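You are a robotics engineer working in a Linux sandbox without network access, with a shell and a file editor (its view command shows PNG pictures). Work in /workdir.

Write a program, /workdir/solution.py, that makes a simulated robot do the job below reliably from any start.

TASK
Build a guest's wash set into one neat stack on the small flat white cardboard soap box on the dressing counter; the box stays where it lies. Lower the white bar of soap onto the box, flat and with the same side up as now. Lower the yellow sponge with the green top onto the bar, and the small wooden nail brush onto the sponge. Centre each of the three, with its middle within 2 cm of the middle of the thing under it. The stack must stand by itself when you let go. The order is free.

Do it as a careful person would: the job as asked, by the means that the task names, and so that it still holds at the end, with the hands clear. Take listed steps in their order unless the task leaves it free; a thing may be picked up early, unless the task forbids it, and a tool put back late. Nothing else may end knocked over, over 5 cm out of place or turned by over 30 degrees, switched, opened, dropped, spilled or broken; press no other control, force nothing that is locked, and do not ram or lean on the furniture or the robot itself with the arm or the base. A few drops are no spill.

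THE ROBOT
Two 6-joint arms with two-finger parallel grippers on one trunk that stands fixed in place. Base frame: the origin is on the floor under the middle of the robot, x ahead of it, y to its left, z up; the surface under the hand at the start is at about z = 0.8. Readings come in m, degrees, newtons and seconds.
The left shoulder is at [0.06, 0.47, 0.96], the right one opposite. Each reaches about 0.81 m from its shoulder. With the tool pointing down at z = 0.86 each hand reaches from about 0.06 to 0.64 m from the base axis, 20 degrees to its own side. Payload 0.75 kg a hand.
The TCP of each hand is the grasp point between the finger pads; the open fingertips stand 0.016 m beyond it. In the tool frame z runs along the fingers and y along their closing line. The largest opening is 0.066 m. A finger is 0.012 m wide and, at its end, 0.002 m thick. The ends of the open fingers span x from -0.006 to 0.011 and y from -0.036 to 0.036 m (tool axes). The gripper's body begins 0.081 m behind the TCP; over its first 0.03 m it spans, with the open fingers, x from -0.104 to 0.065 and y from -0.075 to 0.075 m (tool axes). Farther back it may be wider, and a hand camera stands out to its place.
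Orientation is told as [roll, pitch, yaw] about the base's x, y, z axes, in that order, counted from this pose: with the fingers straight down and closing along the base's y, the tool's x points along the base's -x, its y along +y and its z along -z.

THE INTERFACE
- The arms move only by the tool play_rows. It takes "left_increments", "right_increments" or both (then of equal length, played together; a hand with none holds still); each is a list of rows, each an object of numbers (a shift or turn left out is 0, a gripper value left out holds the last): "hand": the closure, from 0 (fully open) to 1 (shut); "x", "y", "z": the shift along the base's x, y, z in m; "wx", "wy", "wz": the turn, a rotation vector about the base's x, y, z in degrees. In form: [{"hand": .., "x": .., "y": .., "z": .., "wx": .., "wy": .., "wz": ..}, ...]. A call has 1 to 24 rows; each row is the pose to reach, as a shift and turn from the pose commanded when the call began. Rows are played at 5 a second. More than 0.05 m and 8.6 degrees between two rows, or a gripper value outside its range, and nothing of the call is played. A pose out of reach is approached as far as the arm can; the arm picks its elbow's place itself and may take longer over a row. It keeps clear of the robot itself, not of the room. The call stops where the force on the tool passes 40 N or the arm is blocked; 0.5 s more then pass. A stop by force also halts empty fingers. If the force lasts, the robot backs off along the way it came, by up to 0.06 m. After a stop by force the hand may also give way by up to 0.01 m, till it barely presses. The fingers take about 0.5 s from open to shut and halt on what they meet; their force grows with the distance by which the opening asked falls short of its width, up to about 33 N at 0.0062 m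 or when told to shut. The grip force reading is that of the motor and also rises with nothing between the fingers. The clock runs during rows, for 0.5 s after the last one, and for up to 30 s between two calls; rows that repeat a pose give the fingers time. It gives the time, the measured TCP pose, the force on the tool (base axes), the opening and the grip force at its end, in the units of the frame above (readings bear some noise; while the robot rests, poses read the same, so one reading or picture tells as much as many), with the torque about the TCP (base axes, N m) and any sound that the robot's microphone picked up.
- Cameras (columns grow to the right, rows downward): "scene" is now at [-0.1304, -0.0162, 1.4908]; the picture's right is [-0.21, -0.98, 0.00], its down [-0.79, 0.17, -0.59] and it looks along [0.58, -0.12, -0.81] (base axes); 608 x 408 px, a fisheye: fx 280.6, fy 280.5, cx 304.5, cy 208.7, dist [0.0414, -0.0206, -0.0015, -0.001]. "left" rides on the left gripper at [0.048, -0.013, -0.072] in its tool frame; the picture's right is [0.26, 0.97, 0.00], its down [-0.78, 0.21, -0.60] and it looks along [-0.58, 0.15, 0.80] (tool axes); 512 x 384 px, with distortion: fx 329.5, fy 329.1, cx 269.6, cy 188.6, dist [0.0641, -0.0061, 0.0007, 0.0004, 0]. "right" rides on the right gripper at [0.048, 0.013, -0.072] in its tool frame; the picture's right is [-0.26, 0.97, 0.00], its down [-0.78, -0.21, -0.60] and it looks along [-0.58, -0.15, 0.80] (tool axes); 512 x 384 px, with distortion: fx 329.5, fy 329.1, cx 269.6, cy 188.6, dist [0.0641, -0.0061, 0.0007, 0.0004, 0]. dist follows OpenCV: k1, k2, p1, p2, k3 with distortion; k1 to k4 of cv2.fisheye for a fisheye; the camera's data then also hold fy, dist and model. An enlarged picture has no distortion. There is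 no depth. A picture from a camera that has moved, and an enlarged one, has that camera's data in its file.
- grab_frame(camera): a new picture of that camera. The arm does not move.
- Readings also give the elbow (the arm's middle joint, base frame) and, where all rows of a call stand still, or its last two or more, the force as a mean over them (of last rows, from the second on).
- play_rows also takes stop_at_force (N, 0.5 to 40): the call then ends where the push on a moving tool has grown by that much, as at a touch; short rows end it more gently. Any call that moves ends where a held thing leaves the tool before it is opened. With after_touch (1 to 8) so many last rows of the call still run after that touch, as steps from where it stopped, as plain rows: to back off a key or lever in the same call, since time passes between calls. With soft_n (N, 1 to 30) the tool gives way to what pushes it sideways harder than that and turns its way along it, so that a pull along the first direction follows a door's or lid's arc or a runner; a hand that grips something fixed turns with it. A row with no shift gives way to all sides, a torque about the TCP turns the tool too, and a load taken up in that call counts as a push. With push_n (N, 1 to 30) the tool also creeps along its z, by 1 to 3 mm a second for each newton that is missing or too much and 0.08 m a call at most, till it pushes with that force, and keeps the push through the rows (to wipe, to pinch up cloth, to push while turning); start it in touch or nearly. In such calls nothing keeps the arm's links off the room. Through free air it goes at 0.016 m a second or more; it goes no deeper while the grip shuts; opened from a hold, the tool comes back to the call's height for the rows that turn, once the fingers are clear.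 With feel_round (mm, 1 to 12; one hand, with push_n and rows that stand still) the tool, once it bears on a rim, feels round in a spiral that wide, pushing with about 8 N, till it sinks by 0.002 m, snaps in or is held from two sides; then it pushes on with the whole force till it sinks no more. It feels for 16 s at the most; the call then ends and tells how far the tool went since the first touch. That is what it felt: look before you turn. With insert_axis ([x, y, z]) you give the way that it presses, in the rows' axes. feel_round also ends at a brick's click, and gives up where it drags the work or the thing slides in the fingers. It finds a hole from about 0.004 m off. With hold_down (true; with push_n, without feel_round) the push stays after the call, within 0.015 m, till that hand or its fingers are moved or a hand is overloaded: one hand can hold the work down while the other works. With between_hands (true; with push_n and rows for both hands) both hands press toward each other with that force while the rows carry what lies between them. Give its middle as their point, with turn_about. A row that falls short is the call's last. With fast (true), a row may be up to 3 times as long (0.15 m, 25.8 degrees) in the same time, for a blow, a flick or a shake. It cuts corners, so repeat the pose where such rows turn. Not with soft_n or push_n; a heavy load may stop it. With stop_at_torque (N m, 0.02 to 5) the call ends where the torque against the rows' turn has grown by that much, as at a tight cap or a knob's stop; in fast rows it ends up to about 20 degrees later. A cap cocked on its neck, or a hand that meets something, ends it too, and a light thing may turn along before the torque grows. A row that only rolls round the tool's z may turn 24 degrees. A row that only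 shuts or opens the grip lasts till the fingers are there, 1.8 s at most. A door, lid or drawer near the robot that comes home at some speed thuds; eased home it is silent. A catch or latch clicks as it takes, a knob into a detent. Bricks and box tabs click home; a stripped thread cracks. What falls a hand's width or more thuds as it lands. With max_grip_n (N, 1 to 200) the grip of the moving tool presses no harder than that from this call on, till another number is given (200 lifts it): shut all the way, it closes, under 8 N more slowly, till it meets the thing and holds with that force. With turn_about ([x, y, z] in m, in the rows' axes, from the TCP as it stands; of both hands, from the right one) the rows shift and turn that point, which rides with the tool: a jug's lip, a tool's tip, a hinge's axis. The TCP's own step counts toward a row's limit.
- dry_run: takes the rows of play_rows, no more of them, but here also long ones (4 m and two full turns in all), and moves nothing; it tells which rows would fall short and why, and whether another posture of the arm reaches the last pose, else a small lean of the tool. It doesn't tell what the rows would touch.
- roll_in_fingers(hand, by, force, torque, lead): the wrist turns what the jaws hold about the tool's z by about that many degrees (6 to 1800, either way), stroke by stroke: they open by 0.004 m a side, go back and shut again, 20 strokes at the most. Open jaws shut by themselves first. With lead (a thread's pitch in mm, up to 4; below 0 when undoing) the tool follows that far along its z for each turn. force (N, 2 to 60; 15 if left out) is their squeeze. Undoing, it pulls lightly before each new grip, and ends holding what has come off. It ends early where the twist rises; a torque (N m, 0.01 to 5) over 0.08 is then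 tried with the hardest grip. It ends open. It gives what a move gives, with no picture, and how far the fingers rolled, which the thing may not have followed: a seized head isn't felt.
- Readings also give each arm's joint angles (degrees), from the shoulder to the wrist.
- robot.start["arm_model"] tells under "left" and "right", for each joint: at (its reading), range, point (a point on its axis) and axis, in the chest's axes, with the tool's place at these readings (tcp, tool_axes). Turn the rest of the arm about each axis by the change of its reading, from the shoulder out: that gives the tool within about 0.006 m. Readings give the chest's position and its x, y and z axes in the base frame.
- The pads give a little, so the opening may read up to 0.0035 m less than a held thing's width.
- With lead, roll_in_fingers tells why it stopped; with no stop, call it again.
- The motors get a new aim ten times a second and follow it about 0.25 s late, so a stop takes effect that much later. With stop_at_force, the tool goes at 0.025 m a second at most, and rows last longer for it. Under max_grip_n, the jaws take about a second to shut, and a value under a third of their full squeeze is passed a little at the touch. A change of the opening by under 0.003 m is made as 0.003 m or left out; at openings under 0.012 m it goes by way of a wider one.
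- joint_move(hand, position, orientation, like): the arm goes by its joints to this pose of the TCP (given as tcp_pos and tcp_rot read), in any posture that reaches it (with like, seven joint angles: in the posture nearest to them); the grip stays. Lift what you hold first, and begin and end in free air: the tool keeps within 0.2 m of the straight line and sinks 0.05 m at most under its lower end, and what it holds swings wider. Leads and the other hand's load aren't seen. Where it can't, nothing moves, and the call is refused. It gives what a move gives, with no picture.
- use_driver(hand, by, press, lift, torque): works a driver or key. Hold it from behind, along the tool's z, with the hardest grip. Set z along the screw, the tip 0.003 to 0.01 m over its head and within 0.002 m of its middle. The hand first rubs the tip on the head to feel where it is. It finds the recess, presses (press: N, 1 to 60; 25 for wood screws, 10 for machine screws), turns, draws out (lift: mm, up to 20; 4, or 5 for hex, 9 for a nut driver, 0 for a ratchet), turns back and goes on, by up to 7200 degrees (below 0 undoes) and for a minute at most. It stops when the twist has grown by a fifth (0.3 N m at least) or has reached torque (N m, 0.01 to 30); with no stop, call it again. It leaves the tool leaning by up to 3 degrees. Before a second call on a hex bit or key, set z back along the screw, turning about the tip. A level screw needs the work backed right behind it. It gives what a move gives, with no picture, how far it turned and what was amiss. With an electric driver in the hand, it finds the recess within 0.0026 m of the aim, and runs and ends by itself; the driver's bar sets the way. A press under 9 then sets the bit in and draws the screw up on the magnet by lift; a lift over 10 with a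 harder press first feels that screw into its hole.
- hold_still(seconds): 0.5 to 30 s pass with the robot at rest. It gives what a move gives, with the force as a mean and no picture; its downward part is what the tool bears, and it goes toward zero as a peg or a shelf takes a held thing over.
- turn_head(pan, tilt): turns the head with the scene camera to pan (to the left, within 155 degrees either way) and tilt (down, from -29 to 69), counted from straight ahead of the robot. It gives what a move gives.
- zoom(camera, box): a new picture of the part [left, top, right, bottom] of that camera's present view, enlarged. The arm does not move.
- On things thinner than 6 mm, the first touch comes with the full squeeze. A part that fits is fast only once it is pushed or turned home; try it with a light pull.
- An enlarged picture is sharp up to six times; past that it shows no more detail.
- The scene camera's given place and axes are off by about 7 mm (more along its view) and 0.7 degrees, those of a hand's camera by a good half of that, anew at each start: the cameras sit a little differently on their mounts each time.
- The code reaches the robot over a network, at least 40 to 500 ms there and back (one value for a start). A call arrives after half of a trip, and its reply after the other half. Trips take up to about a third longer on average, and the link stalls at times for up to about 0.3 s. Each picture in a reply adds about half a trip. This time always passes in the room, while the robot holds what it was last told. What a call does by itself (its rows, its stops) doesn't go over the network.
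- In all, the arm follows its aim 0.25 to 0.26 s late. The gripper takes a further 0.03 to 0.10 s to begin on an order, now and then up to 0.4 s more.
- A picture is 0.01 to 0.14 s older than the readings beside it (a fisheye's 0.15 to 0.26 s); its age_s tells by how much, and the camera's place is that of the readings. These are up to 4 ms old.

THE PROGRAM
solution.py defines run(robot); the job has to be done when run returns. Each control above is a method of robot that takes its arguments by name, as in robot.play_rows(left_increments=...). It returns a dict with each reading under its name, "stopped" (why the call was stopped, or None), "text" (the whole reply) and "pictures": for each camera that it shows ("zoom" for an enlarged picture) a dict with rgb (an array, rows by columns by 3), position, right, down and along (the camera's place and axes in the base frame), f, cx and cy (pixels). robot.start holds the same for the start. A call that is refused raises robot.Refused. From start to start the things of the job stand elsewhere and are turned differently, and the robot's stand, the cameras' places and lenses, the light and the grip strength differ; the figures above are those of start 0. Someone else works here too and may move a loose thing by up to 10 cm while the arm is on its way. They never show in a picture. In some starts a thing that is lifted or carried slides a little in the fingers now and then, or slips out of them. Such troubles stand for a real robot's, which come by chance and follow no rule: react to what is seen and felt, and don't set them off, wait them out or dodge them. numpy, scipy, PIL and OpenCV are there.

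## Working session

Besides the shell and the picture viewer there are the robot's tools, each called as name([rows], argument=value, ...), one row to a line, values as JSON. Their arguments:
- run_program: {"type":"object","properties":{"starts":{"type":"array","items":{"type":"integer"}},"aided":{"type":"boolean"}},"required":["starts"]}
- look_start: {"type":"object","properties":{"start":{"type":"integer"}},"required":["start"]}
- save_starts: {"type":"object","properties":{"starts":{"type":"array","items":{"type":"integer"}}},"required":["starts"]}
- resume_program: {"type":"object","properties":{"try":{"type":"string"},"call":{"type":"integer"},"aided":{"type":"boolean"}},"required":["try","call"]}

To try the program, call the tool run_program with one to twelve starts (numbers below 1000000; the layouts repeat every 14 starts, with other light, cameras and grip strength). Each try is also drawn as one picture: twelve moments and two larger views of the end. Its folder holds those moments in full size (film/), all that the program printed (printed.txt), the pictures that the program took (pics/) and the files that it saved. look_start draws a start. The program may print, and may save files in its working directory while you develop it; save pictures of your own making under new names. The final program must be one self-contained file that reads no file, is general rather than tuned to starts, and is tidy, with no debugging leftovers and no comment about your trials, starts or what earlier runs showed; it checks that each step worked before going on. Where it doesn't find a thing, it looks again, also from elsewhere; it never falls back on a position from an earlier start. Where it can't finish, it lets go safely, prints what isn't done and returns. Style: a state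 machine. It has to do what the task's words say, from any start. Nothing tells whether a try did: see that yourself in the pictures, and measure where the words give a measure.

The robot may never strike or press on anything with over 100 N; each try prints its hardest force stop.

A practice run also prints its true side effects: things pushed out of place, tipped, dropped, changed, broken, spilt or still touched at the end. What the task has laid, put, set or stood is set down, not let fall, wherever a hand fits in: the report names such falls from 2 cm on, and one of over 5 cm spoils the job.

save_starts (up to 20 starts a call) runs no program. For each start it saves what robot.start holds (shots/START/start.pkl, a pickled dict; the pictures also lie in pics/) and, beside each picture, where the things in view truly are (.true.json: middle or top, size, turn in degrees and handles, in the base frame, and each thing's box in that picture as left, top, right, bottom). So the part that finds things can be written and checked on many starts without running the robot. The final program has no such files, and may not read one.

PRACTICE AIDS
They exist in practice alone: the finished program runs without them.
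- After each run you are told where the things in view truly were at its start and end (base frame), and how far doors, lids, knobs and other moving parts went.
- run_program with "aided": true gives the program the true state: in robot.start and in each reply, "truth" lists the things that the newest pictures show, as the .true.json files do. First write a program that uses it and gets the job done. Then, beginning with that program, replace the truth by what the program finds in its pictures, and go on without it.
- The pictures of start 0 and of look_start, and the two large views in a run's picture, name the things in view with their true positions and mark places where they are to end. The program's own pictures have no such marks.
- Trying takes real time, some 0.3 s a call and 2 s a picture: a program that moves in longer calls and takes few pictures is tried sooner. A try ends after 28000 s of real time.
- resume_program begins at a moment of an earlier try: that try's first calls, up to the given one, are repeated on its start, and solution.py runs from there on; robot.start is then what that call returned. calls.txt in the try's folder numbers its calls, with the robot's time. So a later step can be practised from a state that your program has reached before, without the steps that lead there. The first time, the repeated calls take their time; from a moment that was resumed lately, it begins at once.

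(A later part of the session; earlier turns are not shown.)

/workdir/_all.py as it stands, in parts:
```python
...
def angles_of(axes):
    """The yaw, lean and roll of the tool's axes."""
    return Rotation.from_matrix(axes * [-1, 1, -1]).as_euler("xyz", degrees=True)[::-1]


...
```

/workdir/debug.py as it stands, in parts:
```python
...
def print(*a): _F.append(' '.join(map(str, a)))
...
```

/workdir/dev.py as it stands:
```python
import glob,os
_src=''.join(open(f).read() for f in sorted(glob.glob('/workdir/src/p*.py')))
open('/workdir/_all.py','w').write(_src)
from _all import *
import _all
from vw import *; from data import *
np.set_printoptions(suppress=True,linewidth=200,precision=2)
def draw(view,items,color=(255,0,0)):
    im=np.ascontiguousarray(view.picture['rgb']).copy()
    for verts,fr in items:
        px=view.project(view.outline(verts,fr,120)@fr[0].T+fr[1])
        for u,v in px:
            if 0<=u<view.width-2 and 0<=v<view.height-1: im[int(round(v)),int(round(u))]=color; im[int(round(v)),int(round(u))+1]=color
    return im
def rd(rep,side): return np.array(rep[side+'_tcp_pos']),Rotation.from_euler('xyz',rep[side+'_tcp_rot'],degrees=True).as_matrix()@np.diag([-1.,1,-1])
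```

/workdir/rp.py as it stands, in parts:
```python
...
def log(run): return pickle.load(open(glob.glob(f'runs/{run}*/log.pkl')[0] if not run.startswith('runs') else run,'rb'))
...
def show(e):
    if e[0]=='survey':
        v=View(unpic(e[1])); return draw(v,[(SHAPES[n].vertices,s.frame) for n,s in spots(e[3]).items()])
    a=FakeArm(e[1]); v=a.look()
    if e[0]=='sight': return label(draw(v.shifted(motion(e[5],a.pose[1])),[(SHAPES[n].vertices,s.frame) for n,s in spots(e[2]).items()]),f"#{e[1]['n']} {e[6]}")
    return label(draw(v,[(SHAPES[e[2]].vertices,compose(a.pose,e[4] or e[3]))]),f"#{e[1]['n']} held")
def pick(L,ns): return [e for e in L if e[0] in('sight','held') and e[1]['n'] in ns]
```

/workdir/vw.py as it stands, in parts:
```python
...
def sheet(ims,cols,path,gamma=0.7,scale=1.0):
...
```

```bash
cd /workdir && cat src/p5_arm.py src/p6_job.py
```

```text
# -------------------------------------------------------------------------------------- arms

class Trouble(Exception):
    """A step did not go as it should."""


class Rig:
    """The robot with its latest readings and the pose that each arm was last told."""

    def __init__(self, robot):
        self.robot, self.readings = robot, dict(robot.start)
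        self.commands = {side: self.pose(side) for side in SHOULDERS}

    def pose(self, side):
        return attitude(*self.readings[f"{side}_tcp_rot"][::-1]), np.array(self.readings[f"{side}_tcp_pos"])

    def call(self, control, **arguments):
        try:
            reply = getattr(self.robot, control)(**arguments)
        except self.robot.Refused as refusal:
            raise Trouble(f"{control} was refused: {refusal}") from refusal
        self.readings.update(reply)
        if reply.get("stopped"):
            self.commands = {side: self.pose(side) for side in SHOULDERS}
            raise Trouble(f"a move was stopped: {reply['stopped']}")
        return reply

    def picture(self, control, **arguments):
        return next(iter(self.call(control, **arguments)["pictures"].values()))


class Arm:
    """One arm's moves and its hand camera."""

    def __init__(self, rig, side):
        self.rig, self.side = rig, side
        self.camera_offset = np.zeros(3)
        self.counter = None

    @property
    def pose(self):
        return self.rig.pose(self.side)

    @property
    def command(self):
        return self.rig.commands[self.side]

    @property
    def opening(self):
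        return self.rig.readings[f"{self.side}_gripper_width"]

    def play(self, poses, opening=None, **options):
        for first in range(0, len(poses), 18):
            batch, (axes, point) = poses[first:first + 18], self.command
            rows = [dict(zip(("x", "y", "z", "wx", "wy", "wz"),
                             map(float, [*(pose[1] - point), *turn_vector(pose[0] @ axes.T)]))) for pose in batch]
            if opening is not None:
                rows[0]["hand"] = float(np.clip(1 - opening / FULL_OPENING, 0, 1))
            self.rig.call("play_rows", **{f"{self.side}_increments": rows}, **options)
            self.rig.commands[self.side] = batch[-1]

    def set_opening(self, opening, force=200):
        self.play([self.command] * 4, opening, max_grip_n=force)

    def glide(self, goal, pace=0.012):
        """A short straight move of the command, at so many m a row."""
        self.play(straight(self.command, goal, pace) + [goal])

    def creep(self, goal, climb, stuck=False):
        """A small exact move: the shoulder alone climbs, and the wrist alone points the hand at the goal.

        The elbow rests and the shoulder keeps one direction, so their friction does not bend the path.
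        A shoulder that has just reversed may be stuck, and is then not counted on to follow.
        """
        shoulder = SHOULDERS[self.side]
        radius = (self.pose[1] - shoulder) * [1, 1, 0]
        rotation = turn(np.degrees(np.cross(radius, UP) * climb / (radius @ radius)))
        tilt = rotation, shoulder - rotation @ shoulder
        axes, point = self.pose if stuck else compose(tilt, self.pose)
        along = axes[:, 2]
        aim = along[:2] + np.clip((goal[1] - point)[:2], -0.008, 0.008) / WRIST_LENGTH
        swivel = np.degrees(np.cross(along, np.append(aim, -np.sqrt(1 - aim @ aim))))
        swivel += along * np.clip((turn_vector(goal[0] @ axes.T) - swivel)[2] / along[2], -4, 4)
        axes, point = compose(tilt, self.command)
        wrist, axes = point - WRIST_LENGTH * axes[:, 2], turn(swivel) @ axes
        self.glide((axes, wrist + WRIST_LENGTH * axes[:, 2]), 0.006)

    def rise(self, height):
        """Straight up from where the hand is."""
        start = self.pose
        for _ in range(14):
            risen = self.pose[1][2] - start[1][2]
            if risen > height:
                break
            self.creep(start, 0.008 if risen < 0.012 else 0.012, stuck=risen < 0.002)
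            print("  up", ((self.pose[1] - start[1]) @ attitude(angles_of(start[0])[0]) * [1e3, 1e3, -1e3]).round(1))

    def travel(self, goal, obstacles, load=None):
        """A long move that passes over the obstacles with the hand and with the points of its load."""
        points = hand_points(self.opening) if load is None else np.vstack([hand_points(self.opening), load])
        poses = self.swing(self.command, goal)
        floors = []
        for axes, point in poses:
            body = points @ axes.T + point
            floors.append(point[2] + max(np.max(
                obstacle.top + 0.035 - body[:, 2], initial=-1.0, where=look_up(obstacle.distance, body) < 0.03)
                for obstacle in obstacles))
        floors = np.minimum(np.maximum.accumulate(floors), np.maximum.accumulate(floors[::-1])[::-1])
        floors = maximum_filter1d(floors, 3)
        rows = [self.command]
        for pose in [raised(pose, max(0.0, floor - pose[1][2])) for pose, floor in zip(poses, floors)]:
            rows += straight(rows[-1], pose, 0.025)
        self.play(rows[1:] + rows[-1:])

    def swing(self, start, goal):
        """Poses between two, the wrist going straight and turning the way that its stop allows."""
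        ends = []
        for axes, point in (start, goal):
            heading, angles = posture(self.side, axes, point)[1], angles_of(axes)
            angles[0] = heading + wrap(angles[0] - heading)
            ends.append(np.array([*(point - WRIST_LENGTH * axes[:, 2])[:2], point[2], *angles]))
        change = ends[1] - ends[0]
        length = np.linalg.norm(change[:3]) + 0.1 * np.radians(abs(change[3]))
        poses = []
        for state in np.linspace(*ends, int(max(length / 0.022, np.linalg.norm(change[3:]) / 7.5)) + 2):
            axes = attitude(*state[3:])
            poses.append((axes, state[:3] + WRIST_LENGTH * axes[:, 2] * [1, 1, 0]))
        return poses

    def park(self, obstacles):
        """Go to the side, out of the head camera's sight, with the wrist's twist much as it is."""
        heading = posture(self.side, *self.command)[1]
        twist = np.clip(wrap(angles_of(self.command[0])[0] - heading), -150, 150)
        point = np.array([0.30, 0.9 * SHOULDERS[self.side][1], 1.04])
        self.travel((attitude(posture(self.side, attitude(0), point)[1] + twist), point), obstacles)

    def anchor(self):
        """Tell the arm its commanded pose outright, so that later shifts count from a known one."""
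        axes, point = self.command
        self.rig.call("joint_move", hand=self.side, position=point.tolist(), orientation=angles_of(axes)[::-1].tolist(),
                      like=list(self.rig.readings[f"{self.side}_joint angles"]))

    def calibrate(self):
        """Find where the hand camera sits on its mount from the open fingers in its picture."""
        view = View(self.rig.picture("grab_frame", camera=self.side))
        axes, point = self.pose
        fingers = {sign: Shape((), "dark", finger(sign, self.opening, 0.035)) for sign in (1, -1)}
        offset, _, support = fit(view, fingers, lambda shift: dict.fromkeys(fingers, (axes, point + axes @ shift)),
                                 np.zeros(3), np.eye(3) / 0.004 ** 2, (30, 20, 12, 6, 3, 3))
        self.camera_offset = offset
        return min(share.confirmed for share in support.values()) > 0.45

    def look(self):
        picture = self.rig.picture("grab_frame", camera=self.side)
        view = View(picture, -self.pose[0] @ self.camera_offset, self.counter)
        for sign in (1, -1):
            view.hidden |= cv2.dilate(view.silhouette(finger(sign, self.opening, 0.068), self.pose), np.ones((7, 7)))
        if self.counter is None:
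            self.counter = view.counter
        return view


def straight(start, goal, pace):
    """Evenly spaced poses after start, up to goal."""
    shift, twist = goal[1] - start[1], turn_vector(goal[0] @ start[0].T)
    count = int(max(np.linalg.norm(shift) / pace, np.linalg.norm(twist) / 8)) + 1
    return [(turn(twist * share) @ start[0], start[1] + shift * share) for share in np.arange(1, count + 1) / count]


def motion(values, centre):
    """The frame that turns about a centre by values[3:6] degrees and shifts by values[:3]."""
    rotation = turn(values[3:6])
    return rotation, centre + values[:3] - rotation @ centre


class Sighting:
    """Follows a pile in the hand camera, and so learns how far the hand is from where it reads."""

    def __init__(self, arm, pile, others):
        self.arm, self.pile, self.others = arm, pile, others
        self.error, self.covariance = np.zeros(6), np.diag(np.square([0.02, 0.02, 0.008, 4, 4, 5]))
        self.locked = False

    def true(self, pose):
        return turn(self.error[3:]) @ pose[0], pose[1] + self.error[:3]

    def reading(self, pose):
        return turn(self.error[3:]).T @ pose[0], pose[1] - self.error[:3]

    def update(self):
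        view = self.arm.look()
        if self.locked:
            self.covariance += np.diag(np.square([0.002, 0.002, 0.002, 0.7, 0.7, 0.7]))
            fits = [self._fit(view, self.error, (24, 14, 8, 5, 3, 3))]
        else:
            fits = [self._fit(view, start, (24, 24, 14, 8, 5, 3, 3)) for start in self._guesses(view)]
        sureness, error, covariance = max(fits, key=lambda result: result[0], default=(0.0, None, None))
        if sureness < (0.35 if self.locked else 0.65):
            raise Trouble(f"the {list(self.pile)[-1]} is not where it was")
        self.error, self.covariance, self.locked = error, covariance, True

    def _guesses(self, view):
        name, spot = list(self.pile.items())[-1]
        for guess in candidates(view, {name: spot}):
            if guess[name].distance(spot) < 0.06:
                yield np.array([*(spot.point - guess[name].point), 0, 0, 0])

    def _fit(self, view, start, spans):
        centre, lower = self.arm.pose[1], list(self.pile)[:-1]

        def spots_of(values):
            return {**self.pile, **{name: self.pile[name].moved(*change)
                                    for name, change in zip(lower, values[6:].reshape(-1, 3))}}

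        def frames_of(values, spots=None):
            back = inverse(motion(values, centre))
            return {name: compose(back, spot.frame) for name, spot in (spots or spots_of(values)).items()}

        slack = np.zeros(3 * len(lower))
        information = block_diag(np.linalg.inv(self.covariance), *[np.diag(np.power([0.003, 0.003, 4], -2.0))] * len(lower))
        beside = [(SHAPES[name], frame) for name, frame in frames_of(start, self.others).items()] if self.others else []
        values, posterior, support = fit(view, SHAPES, frames_of, np.append(self.error, slack), information, spans,
                                         np.append(start, slack), beside)
        sureness = confirmed(support) if self.locked else likeness(
            view.shifted(motion(values, centre)), spots_of(values), support)
        return sureness, values[:6], np.linalg.inv(posterior)[:6, :6]


def held_frame(arm, name, expected):
    """Where a held thing sits in the tool's frame, from the hand camera; None if it does not show."""
    view = arm.look()

    def frames_of(values):
        return {name: compose(arm.pose, compose(motion(values, np.zeros(3)), expected))}

    information = np.diag(np.power([0.006, 0.0005, 0.005, 2, 6, 1.5], -2.0))
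    values, _, support = fit(view, SHAPES, frames_of, np.zeros(6), information, (40, 24, 14, 8, 5, 3, 3))
    return compose(motion(values, np.zeros(3)), expected) if support[name].confirmed > 0.4 else None


# ------------------------------------------------------------------------------ state machine

class State(Enum):
    PREPARE = auto()
    SURVEY = auto()
    PLAN = auto()
    AIM = auto()
    APPROACH = auto()
    GRASP = auto()
    CARRY = auto()
    LOWER = auto()
    RELEASE = auto()
    RETREAT = auto()
    DONE = auto()


class Job:
    """Each state is a method that does one step, checks it and names the next state."""

    def __init__(self, robot):
        self.rig = Rig(robot)
        self.arms = {side: Arm(self.rig, side) for side in SHOULDERS}
        self.things, self.pile = {}, {"box": Spot(0.45, 0.1, COUNTER_Z, 0.0)}
        self.planner = self.move = self.arm = self.sighting = self.aimed = self.held = None

    def run(self):
        state = State.PREPARE
        while state is not State.DONE:
            try:
                state = getattr(self, state.name.lower())()
            except Trouble as trouble:
                print(f"{state.name}: {trouble}")
                self.troubles = getattr(self, "troubles", 0) + 1
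                if self.troubles > 4 or self.held is not None:
                    return
                self.arm.glide(raised(self.arm.command, 0.05))
                state = State.RETREAT

    def obstacles(self, without=None):
        return [self.planner.clutter] + [Obstacle.of(name, spot) for name, spot in self.things.items() if name != without]

    def others(self, group):
        return {name: spot for name, spot in self.things.items() if name not in group}

    def prepare(self):
        self.rig.call("turn_head", pan=4, tilt=48)
        for arm in self.arms.values():
            arm.park([Obstacle(np.zeros((len(GRID_X), len(GRID_Y))), COUNTER_Z + 0.1)])
            arm.anchor()
            arm.calibrate()
        return State.SURVEY

    def survey(self):
        view = View(self.rig.picture("zoom", camera="scene", box=[185, 130, 425, 290]))
        self.things = interpret(view, self.pile)
        if "box" in self.things:
            u, v = View(self.rig.picture("grab_frame", camera="scene")).project(self.things["box"].point + UP * 0.055)
            _LOG.append(("close", self.rig.picture("zoom", camera="scene", box=[int(u) - 45, int(v) - 45, int(u) + 45, int(v) + 45]), _sp(self.things), dict(_T)))
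        if len(self.things) < 4:
            print("missing", self.things)
            return State.DONE
        self.pile = {name: self.things[name] for name in LAYERS if name == "box" or self.things[name].z > COUNTER_Z}
        self.planner = self.planner or Planner(*clutter_and_edge(view, self.things))
        return State.DONE if len(self.pile) == 4 else State.PLAN

    def plan(self):
        self.move = self.planner.next_move(self.things, self.pile)[1]
        self.arm, self.aimed = self.arms[self.move.side], None
        return State.AIM if self.move.target.z > COUNTER_Z else State.APPROACH

    def settle_over(self, sighting, goal, height):
        """Find a pile from above, then come down to a height over a goal pose on it."""
        arm = self.arm
        arm.travel(raised(goal, height + 0.035), self.obstacles())
        sighting.update()
        arm.glide(sighting.reading(raised(goal, height + 0.035)))
        sighting.update()
        arm.glide(sighting.reading(raised(goal, height)))
        sighting.update()

    def aim(self):
        """Measure the pile with the empty hand, from the posture in which it will set the thing down."""
        move, arm = self.move, self.arm
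        goal = grasp_pose(move.name, move.target, move.lean)
        self.aimed = Sighting(arm, self.pile, self.others(self.pile))
        self.settle_over(self.aimed, goal, 0.025)
        pose = self.aimed.reading(goal)
        arm.creep(pose, min(0.0, pose[1][2] + 0.012 - arm.pose[1][2]))
        self.aimed.update()
        arm.rise(0.02)
        return State.APPROACH

    def approach(self):
        """Come down around the thing, steered by the hand camera."""
        move, arm = self.move, self.arm
        goal = grasp_pose(move.name, move.source, move.lean)
        group = {move.name: self.things[move.name]}
        self.sighting = sighting = Sighting(arm, group, self.others(group))
        arm.set_opening(GRIPS[move.name].opening)
        self.settle_over(sighting, goal, HOVER - 0.035)
        for height, tolerance in ((0.04, 0.003), (0.031, 0.0008), (0.02, 0.002), (0.009, 0.003), (0.0, 0.004)):
            for _ in range(5):
                pose = sighting.reading(goal)
                arm.creep(pose, min(0.0, pose[1][2] + height - arm.pose[1][2]))
                sighting.update()
                miss = (sighting.true(arm.pose)[1] - goal[1] - UP * height) @ move.source.frame[0]
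                print("  miss", height, (miss * 1000).round(1), angles_of(sighting.true(arm.pose)[0]) - angles_of(goal[0]))
                if abs(miss[1]) < tolerance and miss[2] < 0.003:
                    break
        return State.GRASP

    def grasp(self):
        move, arm = self.move, self.arm
        axes, point = compose(inverse(self.sighting.true(arm.pose)), move.source.frame)
        self.held = axes, point - [0, (point + axes[:, 2] * SHAPES[move.name].size[2] / 2)[1], 0]
        arm.set_opening(0.0, GRIPS[move.name].force)
        arm.rise(0.015)
        self.held = held_frame(arm, move.name, self.held) or self.held
        return State.CARRY

    def release_pose(self):
        pose = compose(self.move.target.frame, inverse(self.held))
        return (self.aimed or self.sighting).reading(pose)

    def carry(self):
        move, arm = self.move, self.arm
        load = SHAPES[move.name].vertices[::3] @ self.held[0].T + self.held[1]
        arm.travel(raised(self.release_pose(), 0.048), self.obstacles(move.name), load)
        self.held = held_frame(arm, move.name, self.held) or self.held
        return State.LOWER

    def lower(self):
        arm, move = self.arm, self.move
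        arm.glide(raised(self.release_pose(), 0.014))
        self.held = held_frame(arm, move.name, self.held) or self.held
        goal = self.release_pose()
        for _ in range(5):
            arm.creep(goal, min(0.0, goal[1][2] + 0.009 - arm.pose[1][2]))
            miss = arm.pose[1] - goal[1]
            print("  hov", (miss * 1000).round(1), angles_of(arm.pose[0]) - angles_of(goal[0]))
            if np.linalg.norm(miss[:2]) < 0.001 and miss[2] < 0.012:
                break
        lag, pressed = arm.pose[1][2] - arm.command[1][2], 0.0
        for _ in range(12):
            arm.creep(goal if pressed < 0.002 else arm.pose, -0.003, stuck=pressed >= 0.002)
            pressed = arm.pose[1][2] - arm.command[1][2] - lag
            print("  low", ((arm.pose[1] - goal[1]) * 1000).round(1), round(pressed * 1000, 1), self.rig.readings[arm.side + "_ft_force"])
            if pressed > 0.005 and arm.pose[1][2] < goal[1][2] + 0.007:
                break
        arm.creep(arm.pose, pressed, stuck=True)
        return State.RELEASE

    def release(self):
        move, arm = self.move, self.arm
        held_frame(arm, move.name, self.held)
        arm.set_opening(FULL_OPENING)
        held_frame(arm, move.name, self.held)
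        self.held = None
        self.things[move.name] = move.target
        if move.target.z > COUNTER_Z:
            self.pile[move.name] = move.target
        arm.rise(0.032)
        return State.RETREAT

    def retreat(self):
        self.arm.park(self.obstacles())
        return State.SURVEY


def run(robot):
    Job(robot).run()
```

```bash
cd /workdir && cat debug.py rp.py vw.py; cat t_shape2.py
```

```text
# DEBUG
import pickle, sys, traceback
np.set_printoptions(suppress=True, linewidth=200, precision=1)
_N = {'soap box': 'box', 'bar of soap': 'soap', 'sponge': 'sponge', 'nail brush': 'brush'}
_T, _LOG, _F = {}, [], []
_print = print
def print(*a): _F.append(' '.join(map(str, a)))
def _truth(rep):
    t = rep.get('truth') or []
    if isinstance(t, dict): t = t.get('things', sum([v.get('things', []) if isinstance(v, dict) else v for v in t.values() if not isinstance(v, float)], []))
    for o in t:
        if o['name'] in _N:
            if 'corners' in o:
                c = np.array(o['corners']); d = c[0] - c[3]; yaw = np.degrees(np.arctan2(d[1], d[0]))
            else: yaw = o['yaw']
            _T[_N[o['name']]] = (np.array(o['centre']), yaw, o.get('tilt'))
def _tt(): return ' '.join(f"{n}({c[0]*1e3:.0f},{c[1]*1e3:.0f},{c[2]*1e3:.0f},y{y:.0f},t{t})" for n, (c, y, t) in _T.items())
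_call = Rig.call
def call(self, control, **kw):
    self.n = getattr(self, 'n', 0) + 1
    try: rep = _call(self, control, **kw)
    finally:
        _LOG.append(('call', self.n, control, kw, {k: v for k, v in self.readings.items() if k not in ('pictures', 'text', 'truth', 'arm_model')}, dict(self.commands)))
    _truth(rep)
    return rep
Rig.call = call
_look = Arm.look
def look(self):
    v = _look(self); self.seen = v
    return v
Arm.look = look
def _snap(arm):
    v = arm.seen; pic = dict(v.picture); pic['rgb'] = cv2.imencode('.png', pic['rgb'])[1]
    return dict(n=arm.rig.n, pic=pic, side=arm.side, pose=arm.pose, opening=arm.opening, offset=arm.camera_offset, counter=arm.counter, truth=dict(_T))
def _sp(g): return {n: (s.x, s.y, s.z, s.yaw) for n, s in g.items()}
_fit0, _update = Sighting._fit, Sighting.update
def _fit1(self, *a):
    r = _fit0(self, *a); self.sure.append(round(float(r[0]), 2)); return r
Sighting._fit = _fit1
def update(self, *a, **k):
    before = (self.error.copy(), self.covariance.copy(), self.locked); self.sure = []; pile = _sp(self.pile)
    try: return _update(self, *a, **k)
    finally:
        _LOG.append(('sight', _snap(self.arm), pile, _sp(self.others), before, self.error.copy(), self.sure))
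        print('   #%d' % self.arm.rig.n, list(self.pile)[-1], self.sure, 't', self.error[:3] * 1e3, 'w', self.error[3:], 'F', self.arm.rig.readings[self.arm.side + '_ft_force'], _tt() if VERBOSE else '')
Sighting.update = update
_held = held_frame
def held_frame(arm, name, expected, *a):
    r = _held(arm, name, expected, *a)
    _LOG.append(('held', _snap(arm), name, expected, r))
    print('   #%d' % arm.rig.n, 'held', name, 'w', arm.opening, 'grip', arm.rig.readings[arm.side + '_grip_force'], None if r is None else ((r[1] - expected[1]) * 1e3, turn_vector(r[0] @ expected[0].T)), _tt())
    return r
_interpret = interpret
def interpret(view, pile, *a):
    r = _interpret(view, pile, *a); pic = dict(view.picture); pic['rgb'] = cv2.imencode('.png', pic['rgb'])[1]
    _LOG.append(('survey', pic, _sp(pile), _sp(r), dict(_T)))
    print('   seen', ' '.join(f"{n}({s.x*1e3:.0f},{s.y*1e3:.0f},{s.z*1e3:.0f},y{s.yaw:.0f})" for n, s in r.items()), '| true', _tt())
    return r
def _wrap(name):
    f = getattr(Job, name)
    def g(self):
        print(name.upper(), '#%d' % getattr(self.rig, 'n', 0), 't', self.rig.readings['clock'])
        r = f(self)
        if name == 'plan' and self.move:
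            m = self.move; print('  MOVE', m.name, m.side, m.lean, *[f"({s.x*1e3:.0f},{s.y*1e3:.0f},{s.z*1e3:.0f},y{s.yaw:.0f})" for s in (m.source, m.target)])
        return r
    setattr(Job, name, g)
for _s in State:
    if hasattr(Job, _s.name.lower()): _wrap(_s.name.lower())
VERBOSE = False
_run = run
def run(robot):
    _truth(robot.start)
    try: _run(robot)
    except Exception: _F.append(traceback.format_exc()); _print(traceback.format_exc())
    open('log.txt', 'w').write('\n'.join(_F) + '\n'); pickle.dump(_LOG, open('log.pkl', 'wb'))
    _print('\n'.join(l[:160] for l in _F if not l.startswith(' ') and ' t ' not in l))
from dev import *
import glob
def log(run): return pickle.load(open(glob.glob(f'runs/{run}*/log.pkl')[0] if not run.startswith('runs') else run,'rb'))
def unpic(p): p=dict(p); p['rgb']=cv2.imdecode(p['rgb'],1); return p
class FakeArm:
    def __init__(s,sn): s.sn=sn; s.pose=sn['pose']; s.opening=sn['opening']; s.side=sn['side']; s.camera_offset=sn['offset']; s.counter=sn['counter']; s.rig=s
    def picture(s,*a,**k): return unpic(s.sn['pic'])
    def look(s): s.seen=Arm.look(s); return s.seen
def spots(d): return {n:Spot(*v) for n,v in d.items()}
def label(im,t): cv2.putText(im,t,(4,16),0,.55,(255,255,0),2); return im
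def show(e):
    if e[0]=='survey':
        v=View(unpic(e[1])); return draw(v,[(SHAPES[n].vertices,s.frame) for n,s in spots(e[3]).items()])
    a=FakeArm(e[1]); v=a.look()
    if e[0]=='sight': return label(draw(v.shifted(motion(e[5],a.pose[1])),[(SHAPES[n].vertices,s.frame) for n,s in spots(e[2]).items()]),f"#{e[1]['n']} {e[6]}")
    return label(draw(v,[(SHAPES[e[2]].vertices,compose(a.pose,e[4] or e[3]))]),f"#{e[1]['n']} held")
def pick(L,ns): return [e for e in L if e[0] in('sight','held') and e[1]['n'] in ns]
import cv2,numpy as np,pickle
def sheet(ims,cols,path,gamma=0.7,scale=1.0):
    h=max(i.shape[0] for i in ims); w=max(i.shape[1] for i in ims)
    rows=(len(ims)+cols-1)//cols
    S=np.zeros((rows*h,cols*w,3),'u1')
    for k,i in enumerate(ims):
        if i.ndim==2: i=np.dstack([i]*3)
        S[k//cols*h:k//cols*h+i.shape[0],k%cols*w:k%cols*w+i.shape[1]]=i
    S=(255*(S/255)**gamma).astype('u1')
    if scale!=1: S=cv2.resize(S,None,fx=scale,fy=scale,interpolation=cv2.INTER_AREA)
    cv2.imwrite(path,S[...,::-1])
from dev import *
from scipy.optimize import least_squares
from scipy.sparse import lil_matrix
import sys
items=pickle.load(open('items.pkl','rb')); D=load()
def solid(n,q):
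    q=np.array(q)/1000
    if n=='soap': return rounded_solid(q[0],q[1],q[2],[(0.015+0.015*np.sin(a),q[3]*(1-np.cos(a))) for a in np.radians(np.arange(-90,91,15))])
    if n=='box': return rounded_solid(q[0],q[1],q[2],[(0,q[3]),(0.004,0),(0.034-q[4],0),(0.034,q[3])])
    if n=='sponge': return rounded_solid(q[0],q[1],q[2],[(0,q[3]),(0.003,0),(0.029,0),(0.032,q[3])])
    if n=='brush': return rounded_solid(q[0],q[1],q[2],[(q[4],q[3]),(q[4]+.004,0),(0.030,0),(0.034,q[3])])
Q={'soap':[87,57,24,12],'box':[92,62,4,2,4],'sponge':[94,63,7,1.5],'brush':[95,36,12,3,11]}
ims=[]
for n,q in Q.items():
    q=np.array(q,float); q0=q.copy(); its=[]
    for k,nn,pic,pos,hid,(F,p,_),x,s,p,R in items:
        if nn==n:
            v=View(pic,pos-pic['position']); v.hidden=hid
            its.append([v,(lambda x,F=F,p=p:(turn(x[3:]).T@F[0],p+turn(x[3:]).T@(F[1]-p-x[:3]))),x,np.array([.005]*3+[3]*3)])
    nh=len(its)
    for k in D:
        for e in (D[k][0],D[k][-1]):
            v=View(e['pic']); c,y=e['truth'][n]
            if e is D[k][-1] and np.abs(c-D[k][0]['truth'][n][0]).max()<.002: continue
            f=lambda x,c=c,y=y:Spot(c[0]+x[0],c[1]+x[1],.8+x[2],y+x[5]).frame
            sg=np.array([.015,.015,.004,1,1,2])
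            x,_,sup=fit(v,SHAPES,lambda x:{n:f(x)},np.zeros(6),np.diag(sg**-2),(25,20,12,8,5,3))
            if sup[n].confirmed>.5: its.append([v,f,x,sg])
    for span in (6,4,3):
        obs=[]; V=solid(n,q)
        for v,f,x,sg in its:
            fr=f(x); px=v.project(v.outline(V,fr)@fr[0].T+fr[1]); nr,m,st,ok=find_edges(v,SHAPES[n].colour,px,v.hidden,span); obs.append((px+nr*m[:,None])[ok&(st>.3)])
        def res(z):
            V=solid(n,z[:len(q)]); out=[]
            for j,(v,f,_,sg) in enumerate(its):
                x=z[len(q)+6*j:][:6]; fr=f(x*sg); P=v.project(V@fr[0].T+fr[1]); P=P[cv2.convexHull(P.astype('f4'),returnPoints=False).ravel()]
                E=np.roll(P,-1,0)-P; N=E[:,::-1]*[1,-1]/np.linalg.norm(E,axis=1)[:,None]
                out+=[((obs[j][:,None]-P)*N).sum(2).max(1)/1.0,x*0.5]
            return np.concatenate(out+[(z[:len(q)]-q0)/3])
        z=np.r_[q,np.ravel([i[2]/i[3] for i in its])]; S=lil_matrix((len(res(z)),len(z))); S[:,:len(q)]=1; r=0
        for j in range(len(its)): S[r:r+len(obs[j])+6,len(q)+6*j:len(q)+6*j+6]=1; r+=len(obs[j])+6
        sol=least_squares(res,z,loss='soft_l1',f_scale=.7,jac_sparsity=S,x_scale='jac',max_nfev=25,diff_step=1e-3)
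        q=sol.x[:len(q)]
        for j,i in enumerate(its): i[2]=sol.x[len(q)+6*j:][:6]*i[3]
    X=np.array([i[2] for i in its[:nh]])
    print(n,q,'med res',np.median(np.abs(sol.fun)).round(2),'n obs',np.mean([len(o) for o in obs]).round(),'mean t',X.mean(0)[:3]*1000,'sd',X.std(0)[:3]*1000,X.std(0)[3:],'scene dz',np.mean([i[2][2] for i in its[nh:]])*1000)
    ims+=[draw(v,[(solid(n,q),f(x))])[:330,80:440] for v,f,x,_ in its[:nh][5::9][:3]]
    v,f,x,_=its[-1]; u,w=v.project(f(x)[1]+[0,0,.015]).astype(int); ims.append(cv2.resize(draw(v,[(solid(n,q),f(x))])[w-55:w+55,u-60:u+60],None,fx=3,fy=3,interpolation=0))
sheet(ims,4,'v/a.png',0.9,1.0)
```

```bash
cd /workdir && cat dev.py data.py; ls runs runs/008_start6; cat runs/008_start6/log.txt | cut -c1-220 | head -190
```

```text
import glob,os
_src=''.join(open(f).read() for f in sorted(glob.glob('/workdir/src/p*.py')))
open('/workdir/_all.py','w').write(_src)
from _all import *
import _all
from vw import *; from data import *
np.set_printoptions(suppress=True,linewidth=200,precision=2)
def draw(view,items,color=(255,0,0)):
    im=np.ascontiguousarray(view.picture['rgb']).copy()
    for verts,fr in items:
        px=view.project(view.outline(verts,fr,120)@fr[0].T+fr[1])
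        for u,v in px:
            if 0<=u<view.width-2 and 0<=v<view.height-1: im[int(round(v)),int(round(u))]=color; im[int(round(v)),int(round(u))+1]=color
    return im
def rd(rep,side): return np.array(rep[side+'_tcp_pos']),Rotation.from_euler('xyz',rep[side+'_tcp_rot'],degrees=True).as_matrix()@np.diag([-1.,1,-1])
import pickle,glob
def load():
    D={}
    for f in ['runs/005_start3/out.pkl']+sorted(glob.glob('runs/006_start*/out.pkl')):
        D[int(f.split('start')[1].split('/')[0])]=pickle.load(open(f,'rb'))
    return D
runs:
002_start0
003_start0
004_start0
005_start3
006_start1
006_start2
006_start23
006_start25
006_start26
006_start27
006_start4
006_start5
006_start6
006_start7
007_start7
008_start3
008_start5
008_start6
008_start7

runs/008_start6:
calls.txt
film
film.png
log.pkl
log.txt
pics
printed.txt
solution.py
PREPARE #0 t 0.0
SURVEY #8 t 12.8
   seen box(470,96,800,y5) soap(437,-114,800,y-1) sponge(352,151,800,y2) brush(332,-54,800,y-2) | true soap(448,-116,815,y0,t0) box(478,97,817,y5,t0) sponge(358,150,816,y0,tNone) brush(340,-56,817,y0,t0)
PLAN #11 t 12.8
  MOVE soap right 28 (437,-114,800,y179) (475,-10,800,y270)
APPROACH #11 t 12.8
   #15 soap [0.94, 0.94] t [-15.5   6.   -2.2] w [ 0.8  1.6 -4.4] F [-7.6, -9.7, 1.5] 
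   #17 soap [1.0] t [-15.2   5.4  -2. ] w [ 1.   1.6 -4.5] F [-0.3, 0.1, 3.3] 
   #19 soap [0.98] t [-15.    2.6  -1.7] w [ 2.1  1.7 -4.7] F [1.4, 1.7, 4.3] 
   #21 soap [0.98] t [-15.    2.   -1.7] w [ 2.3  1.3 -5. ] F [-0.6, -0.5, 5.4] 
  miss 0.04 [ 0.3  0.8 -1.4] [-1.1 -0.2 -2. ]
   #23 soap [0.92] t [-15.6   1.3  -1.6] w [ 3.1  0.9 -5.4] F [-1.4, -2.5, 4.4] 
  miss 0.031 [0.6 1.1 1.4] [-1.8  0.2 -2.8]
   #25 soap [0.91] t [-15.7   0.9  -1.6] w [ 3.4  0.4 -5.5] F [-4.8, -6.6, 3.0] 
  miss 0.031 [ 0.9  1.3 -1.3] [-2.   0.5 -3. ]
   #27 soap [0.93] t [-16.    0.8  -1.6] w [ 3.6  0.1 -5.6] F [-1.9, -2.0, 4.8] 
  miss 0.031 [ 0.2 -1.2 -1. ] [-1.9  1.2 -3.9]
   #29 soap [0.93] t [-16.1   0.4  -1.5] w [ 3.8 -0.2 -5.7] F [3.0, 3.1, 5.3] 
  miss 0.031 [-0.9 -0.4 -0.4] [-1.5  2.1 -3.5]
   #31 soap [0.9] t [-16.1  -0.1  -1.6] w [ 5.1 -0.5 -5.8] F [-3.2, -3.9, 2.7] 
  miss 0.02 [ 0.5 -0.2  1.5] [-2.4  1.6 -5.1]
   #33 soap [0.77] t [-16.1  -0.6  -1.5] w [ 6.1 -0.6 -6.1] F [-0.1, 0.3, 5.1] 
  miss 0.009 [-0.   1.5  1.7] [-3.3  1.7 -5.7]
   #35 soap [0.77] t [-15.3   0.2  -1.2] w [ 6.7 -0.4 -6.6] F [-5.5, -5.5, 4.1] 
  miss 0.0 [ 0.3 -0.2  0.8] [-3.6  0.8 -6.3]
GRASP #35 t 39.1
  up [0.8 0.2 0.2]
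  up [0.6 0.2 0.2]
  up [-0.3 -0.4  1.2]
  up [ 1.8 -1.8  9.3]
  up [ 1.2 -0.1 17. ]
   #42 held soap w 0.0532 grip 27.6 (array([-0.2,  0.9, -0.3]), array([-2.1, -0.3,  0.6])) soap(449,-116,832,y0,t1) box(478,97,817,y5,t0) sponge(358,150,816,y0,tNone) brush(340,-56,817,y0,t0)
CARRY #42 t 47.1
   #46 held soap w 0.0524 grip 25.4 (array([-1.3, -0.6,  1.4]), array([ 0.8,  1.3, -0.3])) soap(451,-32,908,y116,t13) box(478,97,817,y5,t0) sponge(358,150,816,y0,tNone) brush(340,-56,817,y0,t0)
LOWER #46 t 56.7
   #48 held soap w 0.0524 grip 26.0 (array([ 0.1, -0.2, -0.4]), array([-0.5,  0.6,  0.9])) soap(449,-36,831,y115,t15) box(478,97,817,y5,t0) sponge(358,150,816,y0,tNone) brush(340,-56,817,y0,t0)
  hov [-35.3 -19.    3.7] [16.1  0.3 -0.7]
  hov [-26.7 -14.3   1.9] [11.5  0.7  0.2]
  hov [-17.7 -10.4  -2.1] [7.  1.4 1.3]
  hov [-9.2 -5.  -1.3] [2.2 2.3 2. ]
  hov [-1.1 -0.4 -1. ] [1.4 3.5 4.2]
  low [ 0.3 -0.4 -1.1] 2.5 [16.4, 15.3, -5.1]
  low [-0.  -0.7 -2.3] 4.5 [8.7, 7.8, -6.0]
  low [ 0.6 -0.6 -2.2] 7.9 [20.6, 17.6, -3.3]
RELEASE #57 t 69.7
   #58 held soap w 0.0524 grip 26.0 (array([ 0. ,  0.4, -0.3]), array([-0.8, -1.1,  0. ])) soap(493,-12,824,y94,t9) box(478,97,817,y5,t0) sponge(358,150,816,y0,tNone) brush(340,-56,817,y0,t0)
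   #60 held soap w 0.0656 grip 0.1 (array([-4.9,  1.5,  8. ]), array([-1.1, -0.2, -1.1])) soap(494,-11,815,y94,t11) box(478,97,817,y5,t0) sponge(358,150,816,y0,tNone) brush(340,-56,817,y0,t0)
  up [0.7 1.1 4. ]
  up [ 0.9  1.6 13.6]
  up [-1.1 -0.5 23.3]
  up [-0.2 -0.9 34. ]
RETREAT #64 t 77.0
SURVEY #66 t 83.1
   seen box(470,96,800,y5) soap(484,-11,800,y91) sponge(352,151,800,y2) brush(332,-54,800,y-2) | true soap(494,-11,815,y94,t11) box(478,97,817,y5,t0) sponge(358,150,816,y0,tNone) brush(340,-56,817,y0,t0)
PLAN #69 t 83.1
  MOVE soap left 28 (484,-11,800,y91) (470,96,834,y185)
AIM #69 t 83.1
   #72 box [0.98, 0.69, 0.73] t [-5.6 -1.5  5.8] w [ 0.8 -2.4 -1.5] F [-11.3, 15.4, 0.2] 
   #74 box [0.99] t [-6.8 -1.7  5.3] w [ 1.2 -2.9 -1.5] F [-14.6, 15.9, -2.3] 
   #76 box [0.96] t [-7.  -3.2  4.4] w [ 1.6 -3.2 -1.7] F [2.9, -4.2, 7.1] 
   #78 box [0.99] t [-6.6 -3.7  4.4] w [ 1.9 -3.2 -1.8] F [-2.2, 1.9, 4.1] 
  up [ 0.8 -0.6 -0. ]
  up [ 0.8 -0.6  0.2]
  up [-0.1 -0.   0.2]
  up [0.6 0.6 5.7]
  up [ 0.7  0.2 14.6]
  up [ 0.7  0.6 26.7]
APPROACH #84 t 105.5
   #89 soap [0.86] t [-6.   4.4 -7.2] w [ 0.3  1.  -3.5] F [-23.2, 21.3, -1.9] 
   #91 soap [1.0] t [-5.8  3.4 -7. ] w [ 0.7  1.2 -3.5] F [-23.0, 23.4, -1.3] 
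   #93 soap [1.0] t [-9.8  1.3 -7.1] w [ 1.3 -0.3 -3.7] F [8.6, -8.8, 4.2] 
   #95 soap [1.0] t [-9.9  1.2 -7.1] w [ 1.  -0.3 -3.8] F [10.9, -8.4, 3.5] 
  miss 0.04 [ 0.3  0.3 -0.6] [-1.1 -0.8 -2.4]
   #97 soap [0.99] t [-9.9  1.  -6.9] w [ 1.   0.  -3.8] F [-23.6, 22.2, -0.5] 
  miss 0.031 [0.5 0.6 1.1] [-0.7 -1.1 -1.9]
   #99 soap [1.0] t [-10.3   0.7  -6.6] w [ 1.1  0.3 -3.9] F [2.1, -1.0, 6.2] 
  miss 0.02 [-1.2 -1.   6. ] [-0.9 -1.  -2. ]
   #101 soap [0.96] t [-10.5   0.5  -6.4] w [ 0.9  0.3 -3.8] F [-19.7, 18.0, 0.7] 
  miss 0.02 [ 0.4  1.5 -3.4] [-1.  -1.7 -1.2]
   #103 soap [0.98] t [-10.6   0.2  -6.6] w [ 0.7  0.5 -3.9] F [5.9, -4.1, 5.2] 
  miss 0.009 [-1.7 -1.1  3.5] [-0.8 -1.1 -1.7]
   #105 soap [0.91] t [-10.7   0.1  -6.1] w [ 0.6  0.6 -3.8] F [-18.3, 16.0, 1.8] 
  miss 0.009 [ 0.9  1.2 -3.2] [-0.4 -1.7 -0.8]
   #107 soap [0.87] t [-11.    0.1  -6.3] w [ 0.6  0.7 -3.8] F [-7.5, 8.2, 3.3] 
  miss 0.0 [-0.3  0.8  0.3] [-0.2 -1.8 -0.6]
GRASP #107 t 129.2
  up [-0.1  0.1 -0. ]
  up [-0.4  0.5 -0. ]
  up [ 0.2  0.5 -0. ]
  up [0.2 0.1 2.6]
  up [-0.6  1.3  5. ]
  up [ 1.4 -0.7 16.6]
   #115 held soap w 0.0532 grip 26.5 (array([-0.5,  0.7, -0.1]), array([-1. , -0.4, -0.2])) soap(495,-13,832,y94,t9) box(478,97,817,y5,t0) sponge(358,150,816,y0,tNone) brush(340,-56,817,y0,t0)
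CARRY #115 t 138.5
   #119 held soap w 0.0527 grip 25.8 (array([-0.6,  0.7, -0.1]), array([-1.5,  0. ,  0.5])) soap(474,102,867,y-174,t4) box(478,97,817,y5,t0) sponge(358,150,816,y0,tNone) brush(340,-56,817,y0,t0)
LOWER #119 t 148.5
   #121 held soap w 0.0527 grip 25.1 (array([ 0.3, -0.1,  0.1]), array([-0.2, -0.3,  0.5])) soap(477,99,856,y-173,t5) box(478,97,817,y5,t0) sponge(358,150,816,y0,tNone) brush(340,-56,817,y0,t0)
  hov [-0.3  0.6  7.5] [-0.1 -1.   0.1]
  low [ 0.4 -0.8  6.4] 1.7 [0.1, -0.1, 4.2]
  low [-0.3 -0.4  3.9] 2.2 [4.1, -4.0, 4.2]
  low [-1.5  0.8  1.2] 2.5 [-9.2, 10.8, 2.2]
  low [-1.2  0.6  1.1] 5.4 [-0.2, 0.1, 8.2]
RELEASE #127 t 156.9
   #128 held soap w 0.0527 grip 25.8 (array([-0.3, -0.3, -0.4]), array([ 0.9, -1. , -0.4])) soap(476,97,849,y-173,t4) box(478,97,817,y5,t0) sponge(358,150,816,y0,tNone) brush(340,-56,817,y0,t0)
   #130 held soap w 0.0656 grip 0.1 (array([ 0.3, -0.4, -1.2]), array([ 1.1, -0.2,  0.1])) soap(476,96,849,y-173,t0) box(478,97,817,y5,t0) sponge(358,150,816,y0,tNone) brush(340,-56,817,y0,t0)
  up [ 0.1 -0.6  0.3]
  up [ 0.5 -0.   0.7]
  up [ 0.3 -0.2  2. ]
  up [ 0.1 -0.4  7.8]
  up [-0.2  0.5 15.2]
  up [ 0.5  1.3 29.4]
  up [ 0.3 -0.1 41.7]
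RETREAT #137 t 167.7
SURVEY #139 t 173.4
   seen box(470,95,800,y4) soap(466,95,834,y184) sponge(352,151,800,y2) brush(332,-54,800,y-2) | true soap(476,96,849,y-173,t0) box(478,97,817,y5,t0) sponge(358,150,816,y0,tNone) brush(340,-56,817,y0,t0)
PLAN #142 t 173.4
  MOVE sponge left 20 (352,151,800,y182) (466,95,864,y184)
AIM #142 t 173.4
   #145 soap [0.79, 0.5] t [-4.3  1.7  1.7] w [ 0.7 -0.6 -0.8] F [-14.4, 18.0, -4.1] 
   #147 soap [0.89] t [-6.6  0.5  1.6] w [ 1.2 -2.  -1. ] F [-16.1, 17.7, -3.9] 
   #149 soap [0.91] t [-7.4 -1.   2.5] w [ 1.7 -2.5 -2.2] F [-0.9, -0.7, 4.5] 
   #151 soap [0.98] t [-7.8 -1.6  3.4] w [ 1.7 -3.3 -2.6] F [1.1, -3.0, 5.6] 
  up [-0.1 -0.5 -0.2]
  up [0.3 0.2 0.1]
  up [ 0.1 -0.8 -0.5]
  up [1.1 0.5 7.4]
  up [-0.2 -0.4 13.2]
  up [-0.6  0.8 26.7]
APPROACH #157 t 193.1
   #160 sponge [0.99, 0.88, 0.73] t [-1.7 -0.4  4.1] w [ 1.4 -2.3 -0.4] F [11.5, -13.8, -3.5] 
   #162 sponge [1.0] t [-2.1 -0.4  3.5] w [ 1.8 -2.5 -0.4] F [4.0, -7.6, -0.2] 
   #164 sponge [1.0] t [-2.8 -1.2  2.8] w [ 1.9 -2.4 -0.7] F [1.6, -3.5, 7.3] 
   #166 sponge [1.0] t [-3.  -1.5  2.7] w [ 2.  -2.3 -0.8] F [1.6, -3.6, 6.3] 
  miss 0.04 [-0.5  1.   0.3] [-0.2 -0.3 -0.7]
   #168 sponge [1.0] t [-2.8 -1.6  2.5] w [ 2.1 -2.2 -0.9] F [1.2, -1.7, 6.3] 
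  miss 0.031 [ 0.4 -0.9 -0.8] [-0.5 -0.8 -1.9]
   #170 sponge [1.0] t [-2.9 -1.8  2.5] w [ 2.1 -2.1 -0.9] F [-0.6, 2.9, 5.2] 
  miss 0.031 [ 0.1 -0.8 -1.9] [-0.5 -1.  -2. ]
   #172 sponge [1.0] t [-3.2 -2.   2.3] w [ 2.1 -2.1 -0.9] F [2.3, -4.9, 4.4] 
  miss 0.031 [ 0.3  1.3 -3.2] [-0.6 -0.9 -1.5]
   #174 sponge [1.0] t [-3.  -1.8  2.3] w [ 2.1 -2.1 -0.9] F [-2.8, 5.0, 1.4] 
  miss 0.031 [-0.  -1.5 -3.4] [-0.4 -1.  -1.9]
   #176 sponge [1.0] t [-2.8 -1.9  2.7] w [ 2.1 -2.1 -0.9] F [0.5, -0.5, 2.0] 
  miss 0.031 [-0.3  0.6 -3.4] [-0.6 -0.9 -1.5]
   #178 sponge [1.0] t [-2.9 -2.4  1.9] w [ 2.4 -1.9 -1.1] F [-0.7, 0.5, 4.7] 
  miss 0.02 [0.4 0.7 1.4] [-0.6 -1.4 -2. ]
   #180 sponge [0.66] t [-3.8 -4.7 -0.6] w [ 2.7 -2.1 -1.1] F [-5.4, 8.1, 4.9] 
  miss 0.009 [ 1.6  0.9 -1. ] [-1.2 -1.7 -3.4]
   #182 sponge [0.46] t [-5.7 -7.3 -0.4] w [ 2.6 -1.6  0.1] F [-5.7, 8.0, 5.7] 
  miss 0.0 [1.1 2.2 1.4] [ 0.1 -1.7 -3.8]
GRASP #182 t 212.8
  up [0.8 0.2 0.2]
  up [0.2 0.2 1. ]
  up [1.5 1.9 7. ]
  up [-0.   0.5 15.2]
   #188 held sponge w 0.0386 grip 4.3 None soap(476,96,849,y-173,t0) box(478,97,817,y5,t0) sponge(359,154,832,y86,tNone) brush(340,-56,817,y0,t0)
CARRY #188 t 221.9
   #190 held sponge w 0.0348 grip 3.7 None soap(476,96,849,y-173,t0) box(478,97,817,y5,t0) sponge(470,100,914,y5,tNone) brush(340,-56,817,y0,t0)
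LOWER #190 t 225.3
   #192 held sponge w 0.0348 grip 4.0 None soap(476,98,849,y-173,t11) box(478,97,817,y5,t0) sponge(472,99,892,y4,tNone) brush(340,-56,817,y0,t0)
  hov [ 0.6 -0.2 10.6] [-0.1  0.1  0.1]
  low [-0.4  1.1  5.9] -1.6 [-13.5, 14.1, 3.4]
  low [0.3 0.9 4.1] -0.4 [-14.3, 15.2, 5.7]
  low [0.2 0.1 3.2] 1.8 [-10.8, 10.5, 8.5]
  low [ 1.1 -1.1  2.6] 4.2 [-0.1, -0.5, 12.4]
  low [ 1.4 -1.4  1.5] 6.1 [-3.7, 3.5, 11.1]
RELEASE #199 t 234.6
   #200 held sponge w 0.0351 grip 4.2 None soap(476,98,849,y-173,t11) box(478,97,817,y5,t0) sponge(473,99,885,y3,tNone) brush(340,-56,817,y0,t0)
   #202 held sponge w 0.0659 grip 0.1 None soap(476,95,849,y-173,t0) box(478,97,817,y5,t0) sponge(482,85,897,y18,tNone) brush(340,-56,817,y0,t0)
  up [-0.  -0.4 -0.5]
  up [ 0.8  0.7 -0.3]
  up [ 0.3 -0.7  0.2]
  up [0.7 0.2 7.7]
  up [ 0.1 -1.3 12.7]
  up [-0.4  0.4 25. ]
  up [ 0.6  1.7 40.2]
RETREAT #209 t 245.6
SURVEY #211 t 251.2
   seen box(470,95,800,y184) soap(467,95,834,y365) sponge(465,180,800,y170) brush(332,-55,800,y-2) | true soap(476,95,849,y-173,t0) box(478,97,817,y5,t0) sponge(472,182,816,y79,tNone) brush(340,-56,817,y0,t0)
PLAN #214 t 251.2
  MOVE sponge left 28 (465,180,800,y170) (467,95,864,y545)
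AIM #214 t 251.2
   #217 soap [0.74, 0.57] t [-4.2 -1.   1. ] w [ 1.1 -1.4 -2.1] F [-12.2, 13.7, -1.3] 
   #219 soap [0.88] t [-4.5 -2.1  1. ] w [ 1.9 -1.5 -2.4] F [-12.4, 15.9, -3.1] 
   #221 soap [0.94] t [-6.7 -4.   1.3] w [ 2.7 -2.4 -2.9] F [2.7, -4.3, 6.9] 
   #223 soap [0.97] t [-7.1 -4.5  2.2] w [ 2.6 -3.  -3.2] F [-3.4, 2.4, 4.1] 
  up [ 0.9  0.  -0. ]
  up [ 1.2 -0.2  0.2]
  up [ 0.2 -0.5  1.1]
  up [-0.3  0.2  7.2]
```

View /workdir/start0/pics/000_scene.png

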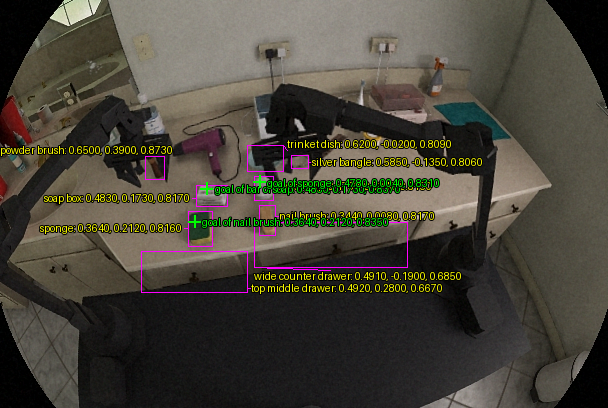

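```bash
cd /workdir && cat > t1.py <<'E'
from rp import *
L=log('008_start6')
es=pick(L,[168,176,178,180,182,188])
sheet([show(e) for e in es],3,'v/a.png',0.8)
for e in L:
    if e[0]=='call' and 42<=e[1]<=52:
        r=e[4]; print(e[1],e[2],len(e[3].get('right_increments',[])),r['right_tcp_pos'],r['right_tcp_rot'],r['right_joint angles'],'cmd',e[5]['right'][1],angles_of(e[5]['right'][0])[::-1])
E
python t1.py; sed -n 40,50p runs/008_start6/calls.txt | cut -c1-300
```

```text
42 grab_frame 0 [0.4532, -0.1133, 0.8401] [0.8, 29.3, -175.0] [49.9, 32.2, 0.0, 91.8, -33.7, 40.0, -111.7] cmd [ 0.46 -0.11  0.87] [  -1.23   31.1  -175.91]
43 play_rows 18 [0.3981, -0.1919, 0.8617] [-4.5, 27.9, 60.6] [44.7, 41.1, 0.0, 70.2, -11.7, 94.4, -15.2] cmd [ 0.46 -0.11  0.87] [  -1.23   31.1  -175.91]
44 play_rows 18 [0.4494, -0.0306, 0.9122] [-8.4, 22.5, -64.2] [40.6, 64.4, 0.0, 14.3, 24.5, 102.9, 108.3] cmd [ 0.4  -0.19  0.87] [-4.61 27.15 59.73]
45 play_rows 4 [0.4489, -0.0312, 0.9091] [-9.0, 22.3, -64.7] [40.6, 65.3, 0.0, 13.1, 24.6, 103.6, 108.9] cmd [ 0.45 -0.03  0.92] [ -7.98  23.2  -64.63]
46 grab_frame 0 [0.4489, -0.0312, 0.9091] [-9.0, 22.3, -64.7] [40.6, 65.3, 0.0, 13.1, 24.6, 103.6, 108.9] cmd [ 0.49 -0.01  0.91] [ -8.58  22.5  -86.57]
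47 play_rows 7 [0.4486, -0.0337, 0.8331] [-10.2, 21.0, -66.0] [40.7, 62.7, 0.0, 32.6, 22.9, 89.0, 103.5] cmd [ 0.49 -0.01  0.91] [ -8.58  22.5  -86.57]
48 grab_frame 0 [0.4486, -0.0337, 0.8331] [-10.2, 21.0, -66.0] [40.7, 62.7, 0.0, 32.6, 22.9, 89.0, 103.5] cmd [ 0.49 -0.01  0.84] [ -7.86  21.22 -86.67]
49 play_rows 3 [0.4561, -0.0279, 0.828] [-8.6, 21.1, -69.5] [40.7, 62.6, 0.0, 33.7, 22.8, 85.1, 106.3] cmd [ 0.49 -0.01  0.84] [ -7.86  21.22 -86.67]
50 play_rows 3 [0.4647, -0.0232, 0.8262] [-7.7, 21.5, -74.1] [40.5, 62.6, 0.0, 34.1, 23.0, 82.1, 110.2] cmd [ 0.5  -0.    0.84] [ -6.64  22.08 -91.17]
51 play_rows 3 [0.4737, -0.0193, 0.8222] [-6.6, 22.2, -78.6] [40.2, 62.4, 0.0, 35.3, 23.1, 78.3, 113.5] cmd [0.51 0.   0.84] [ -5.68  23.23 -95.74]
52 play_rows 3 [0.4822, -0.0139, 0.823] [-5.9, 23.1, -83.4] [40.2, 62.4, 0.0, 35.3, 23.3, 75.4, 117.7] cmd [0.52 0.01 0.84] [  -5.02   24.62 -100.4 ]
40 45.9 s play_rows
41 47.1 s play_rows
42 47.2 s grab_frame
43 51.6 s play_rows
44 55.9 s play_rows
45 56.7 s play_rows
46 56.8 s grab_frame
47 59.0 s play_rows
48 59.1 s grab_frame
49 60.5 s play_rows
50 61.7 s play_rows
```

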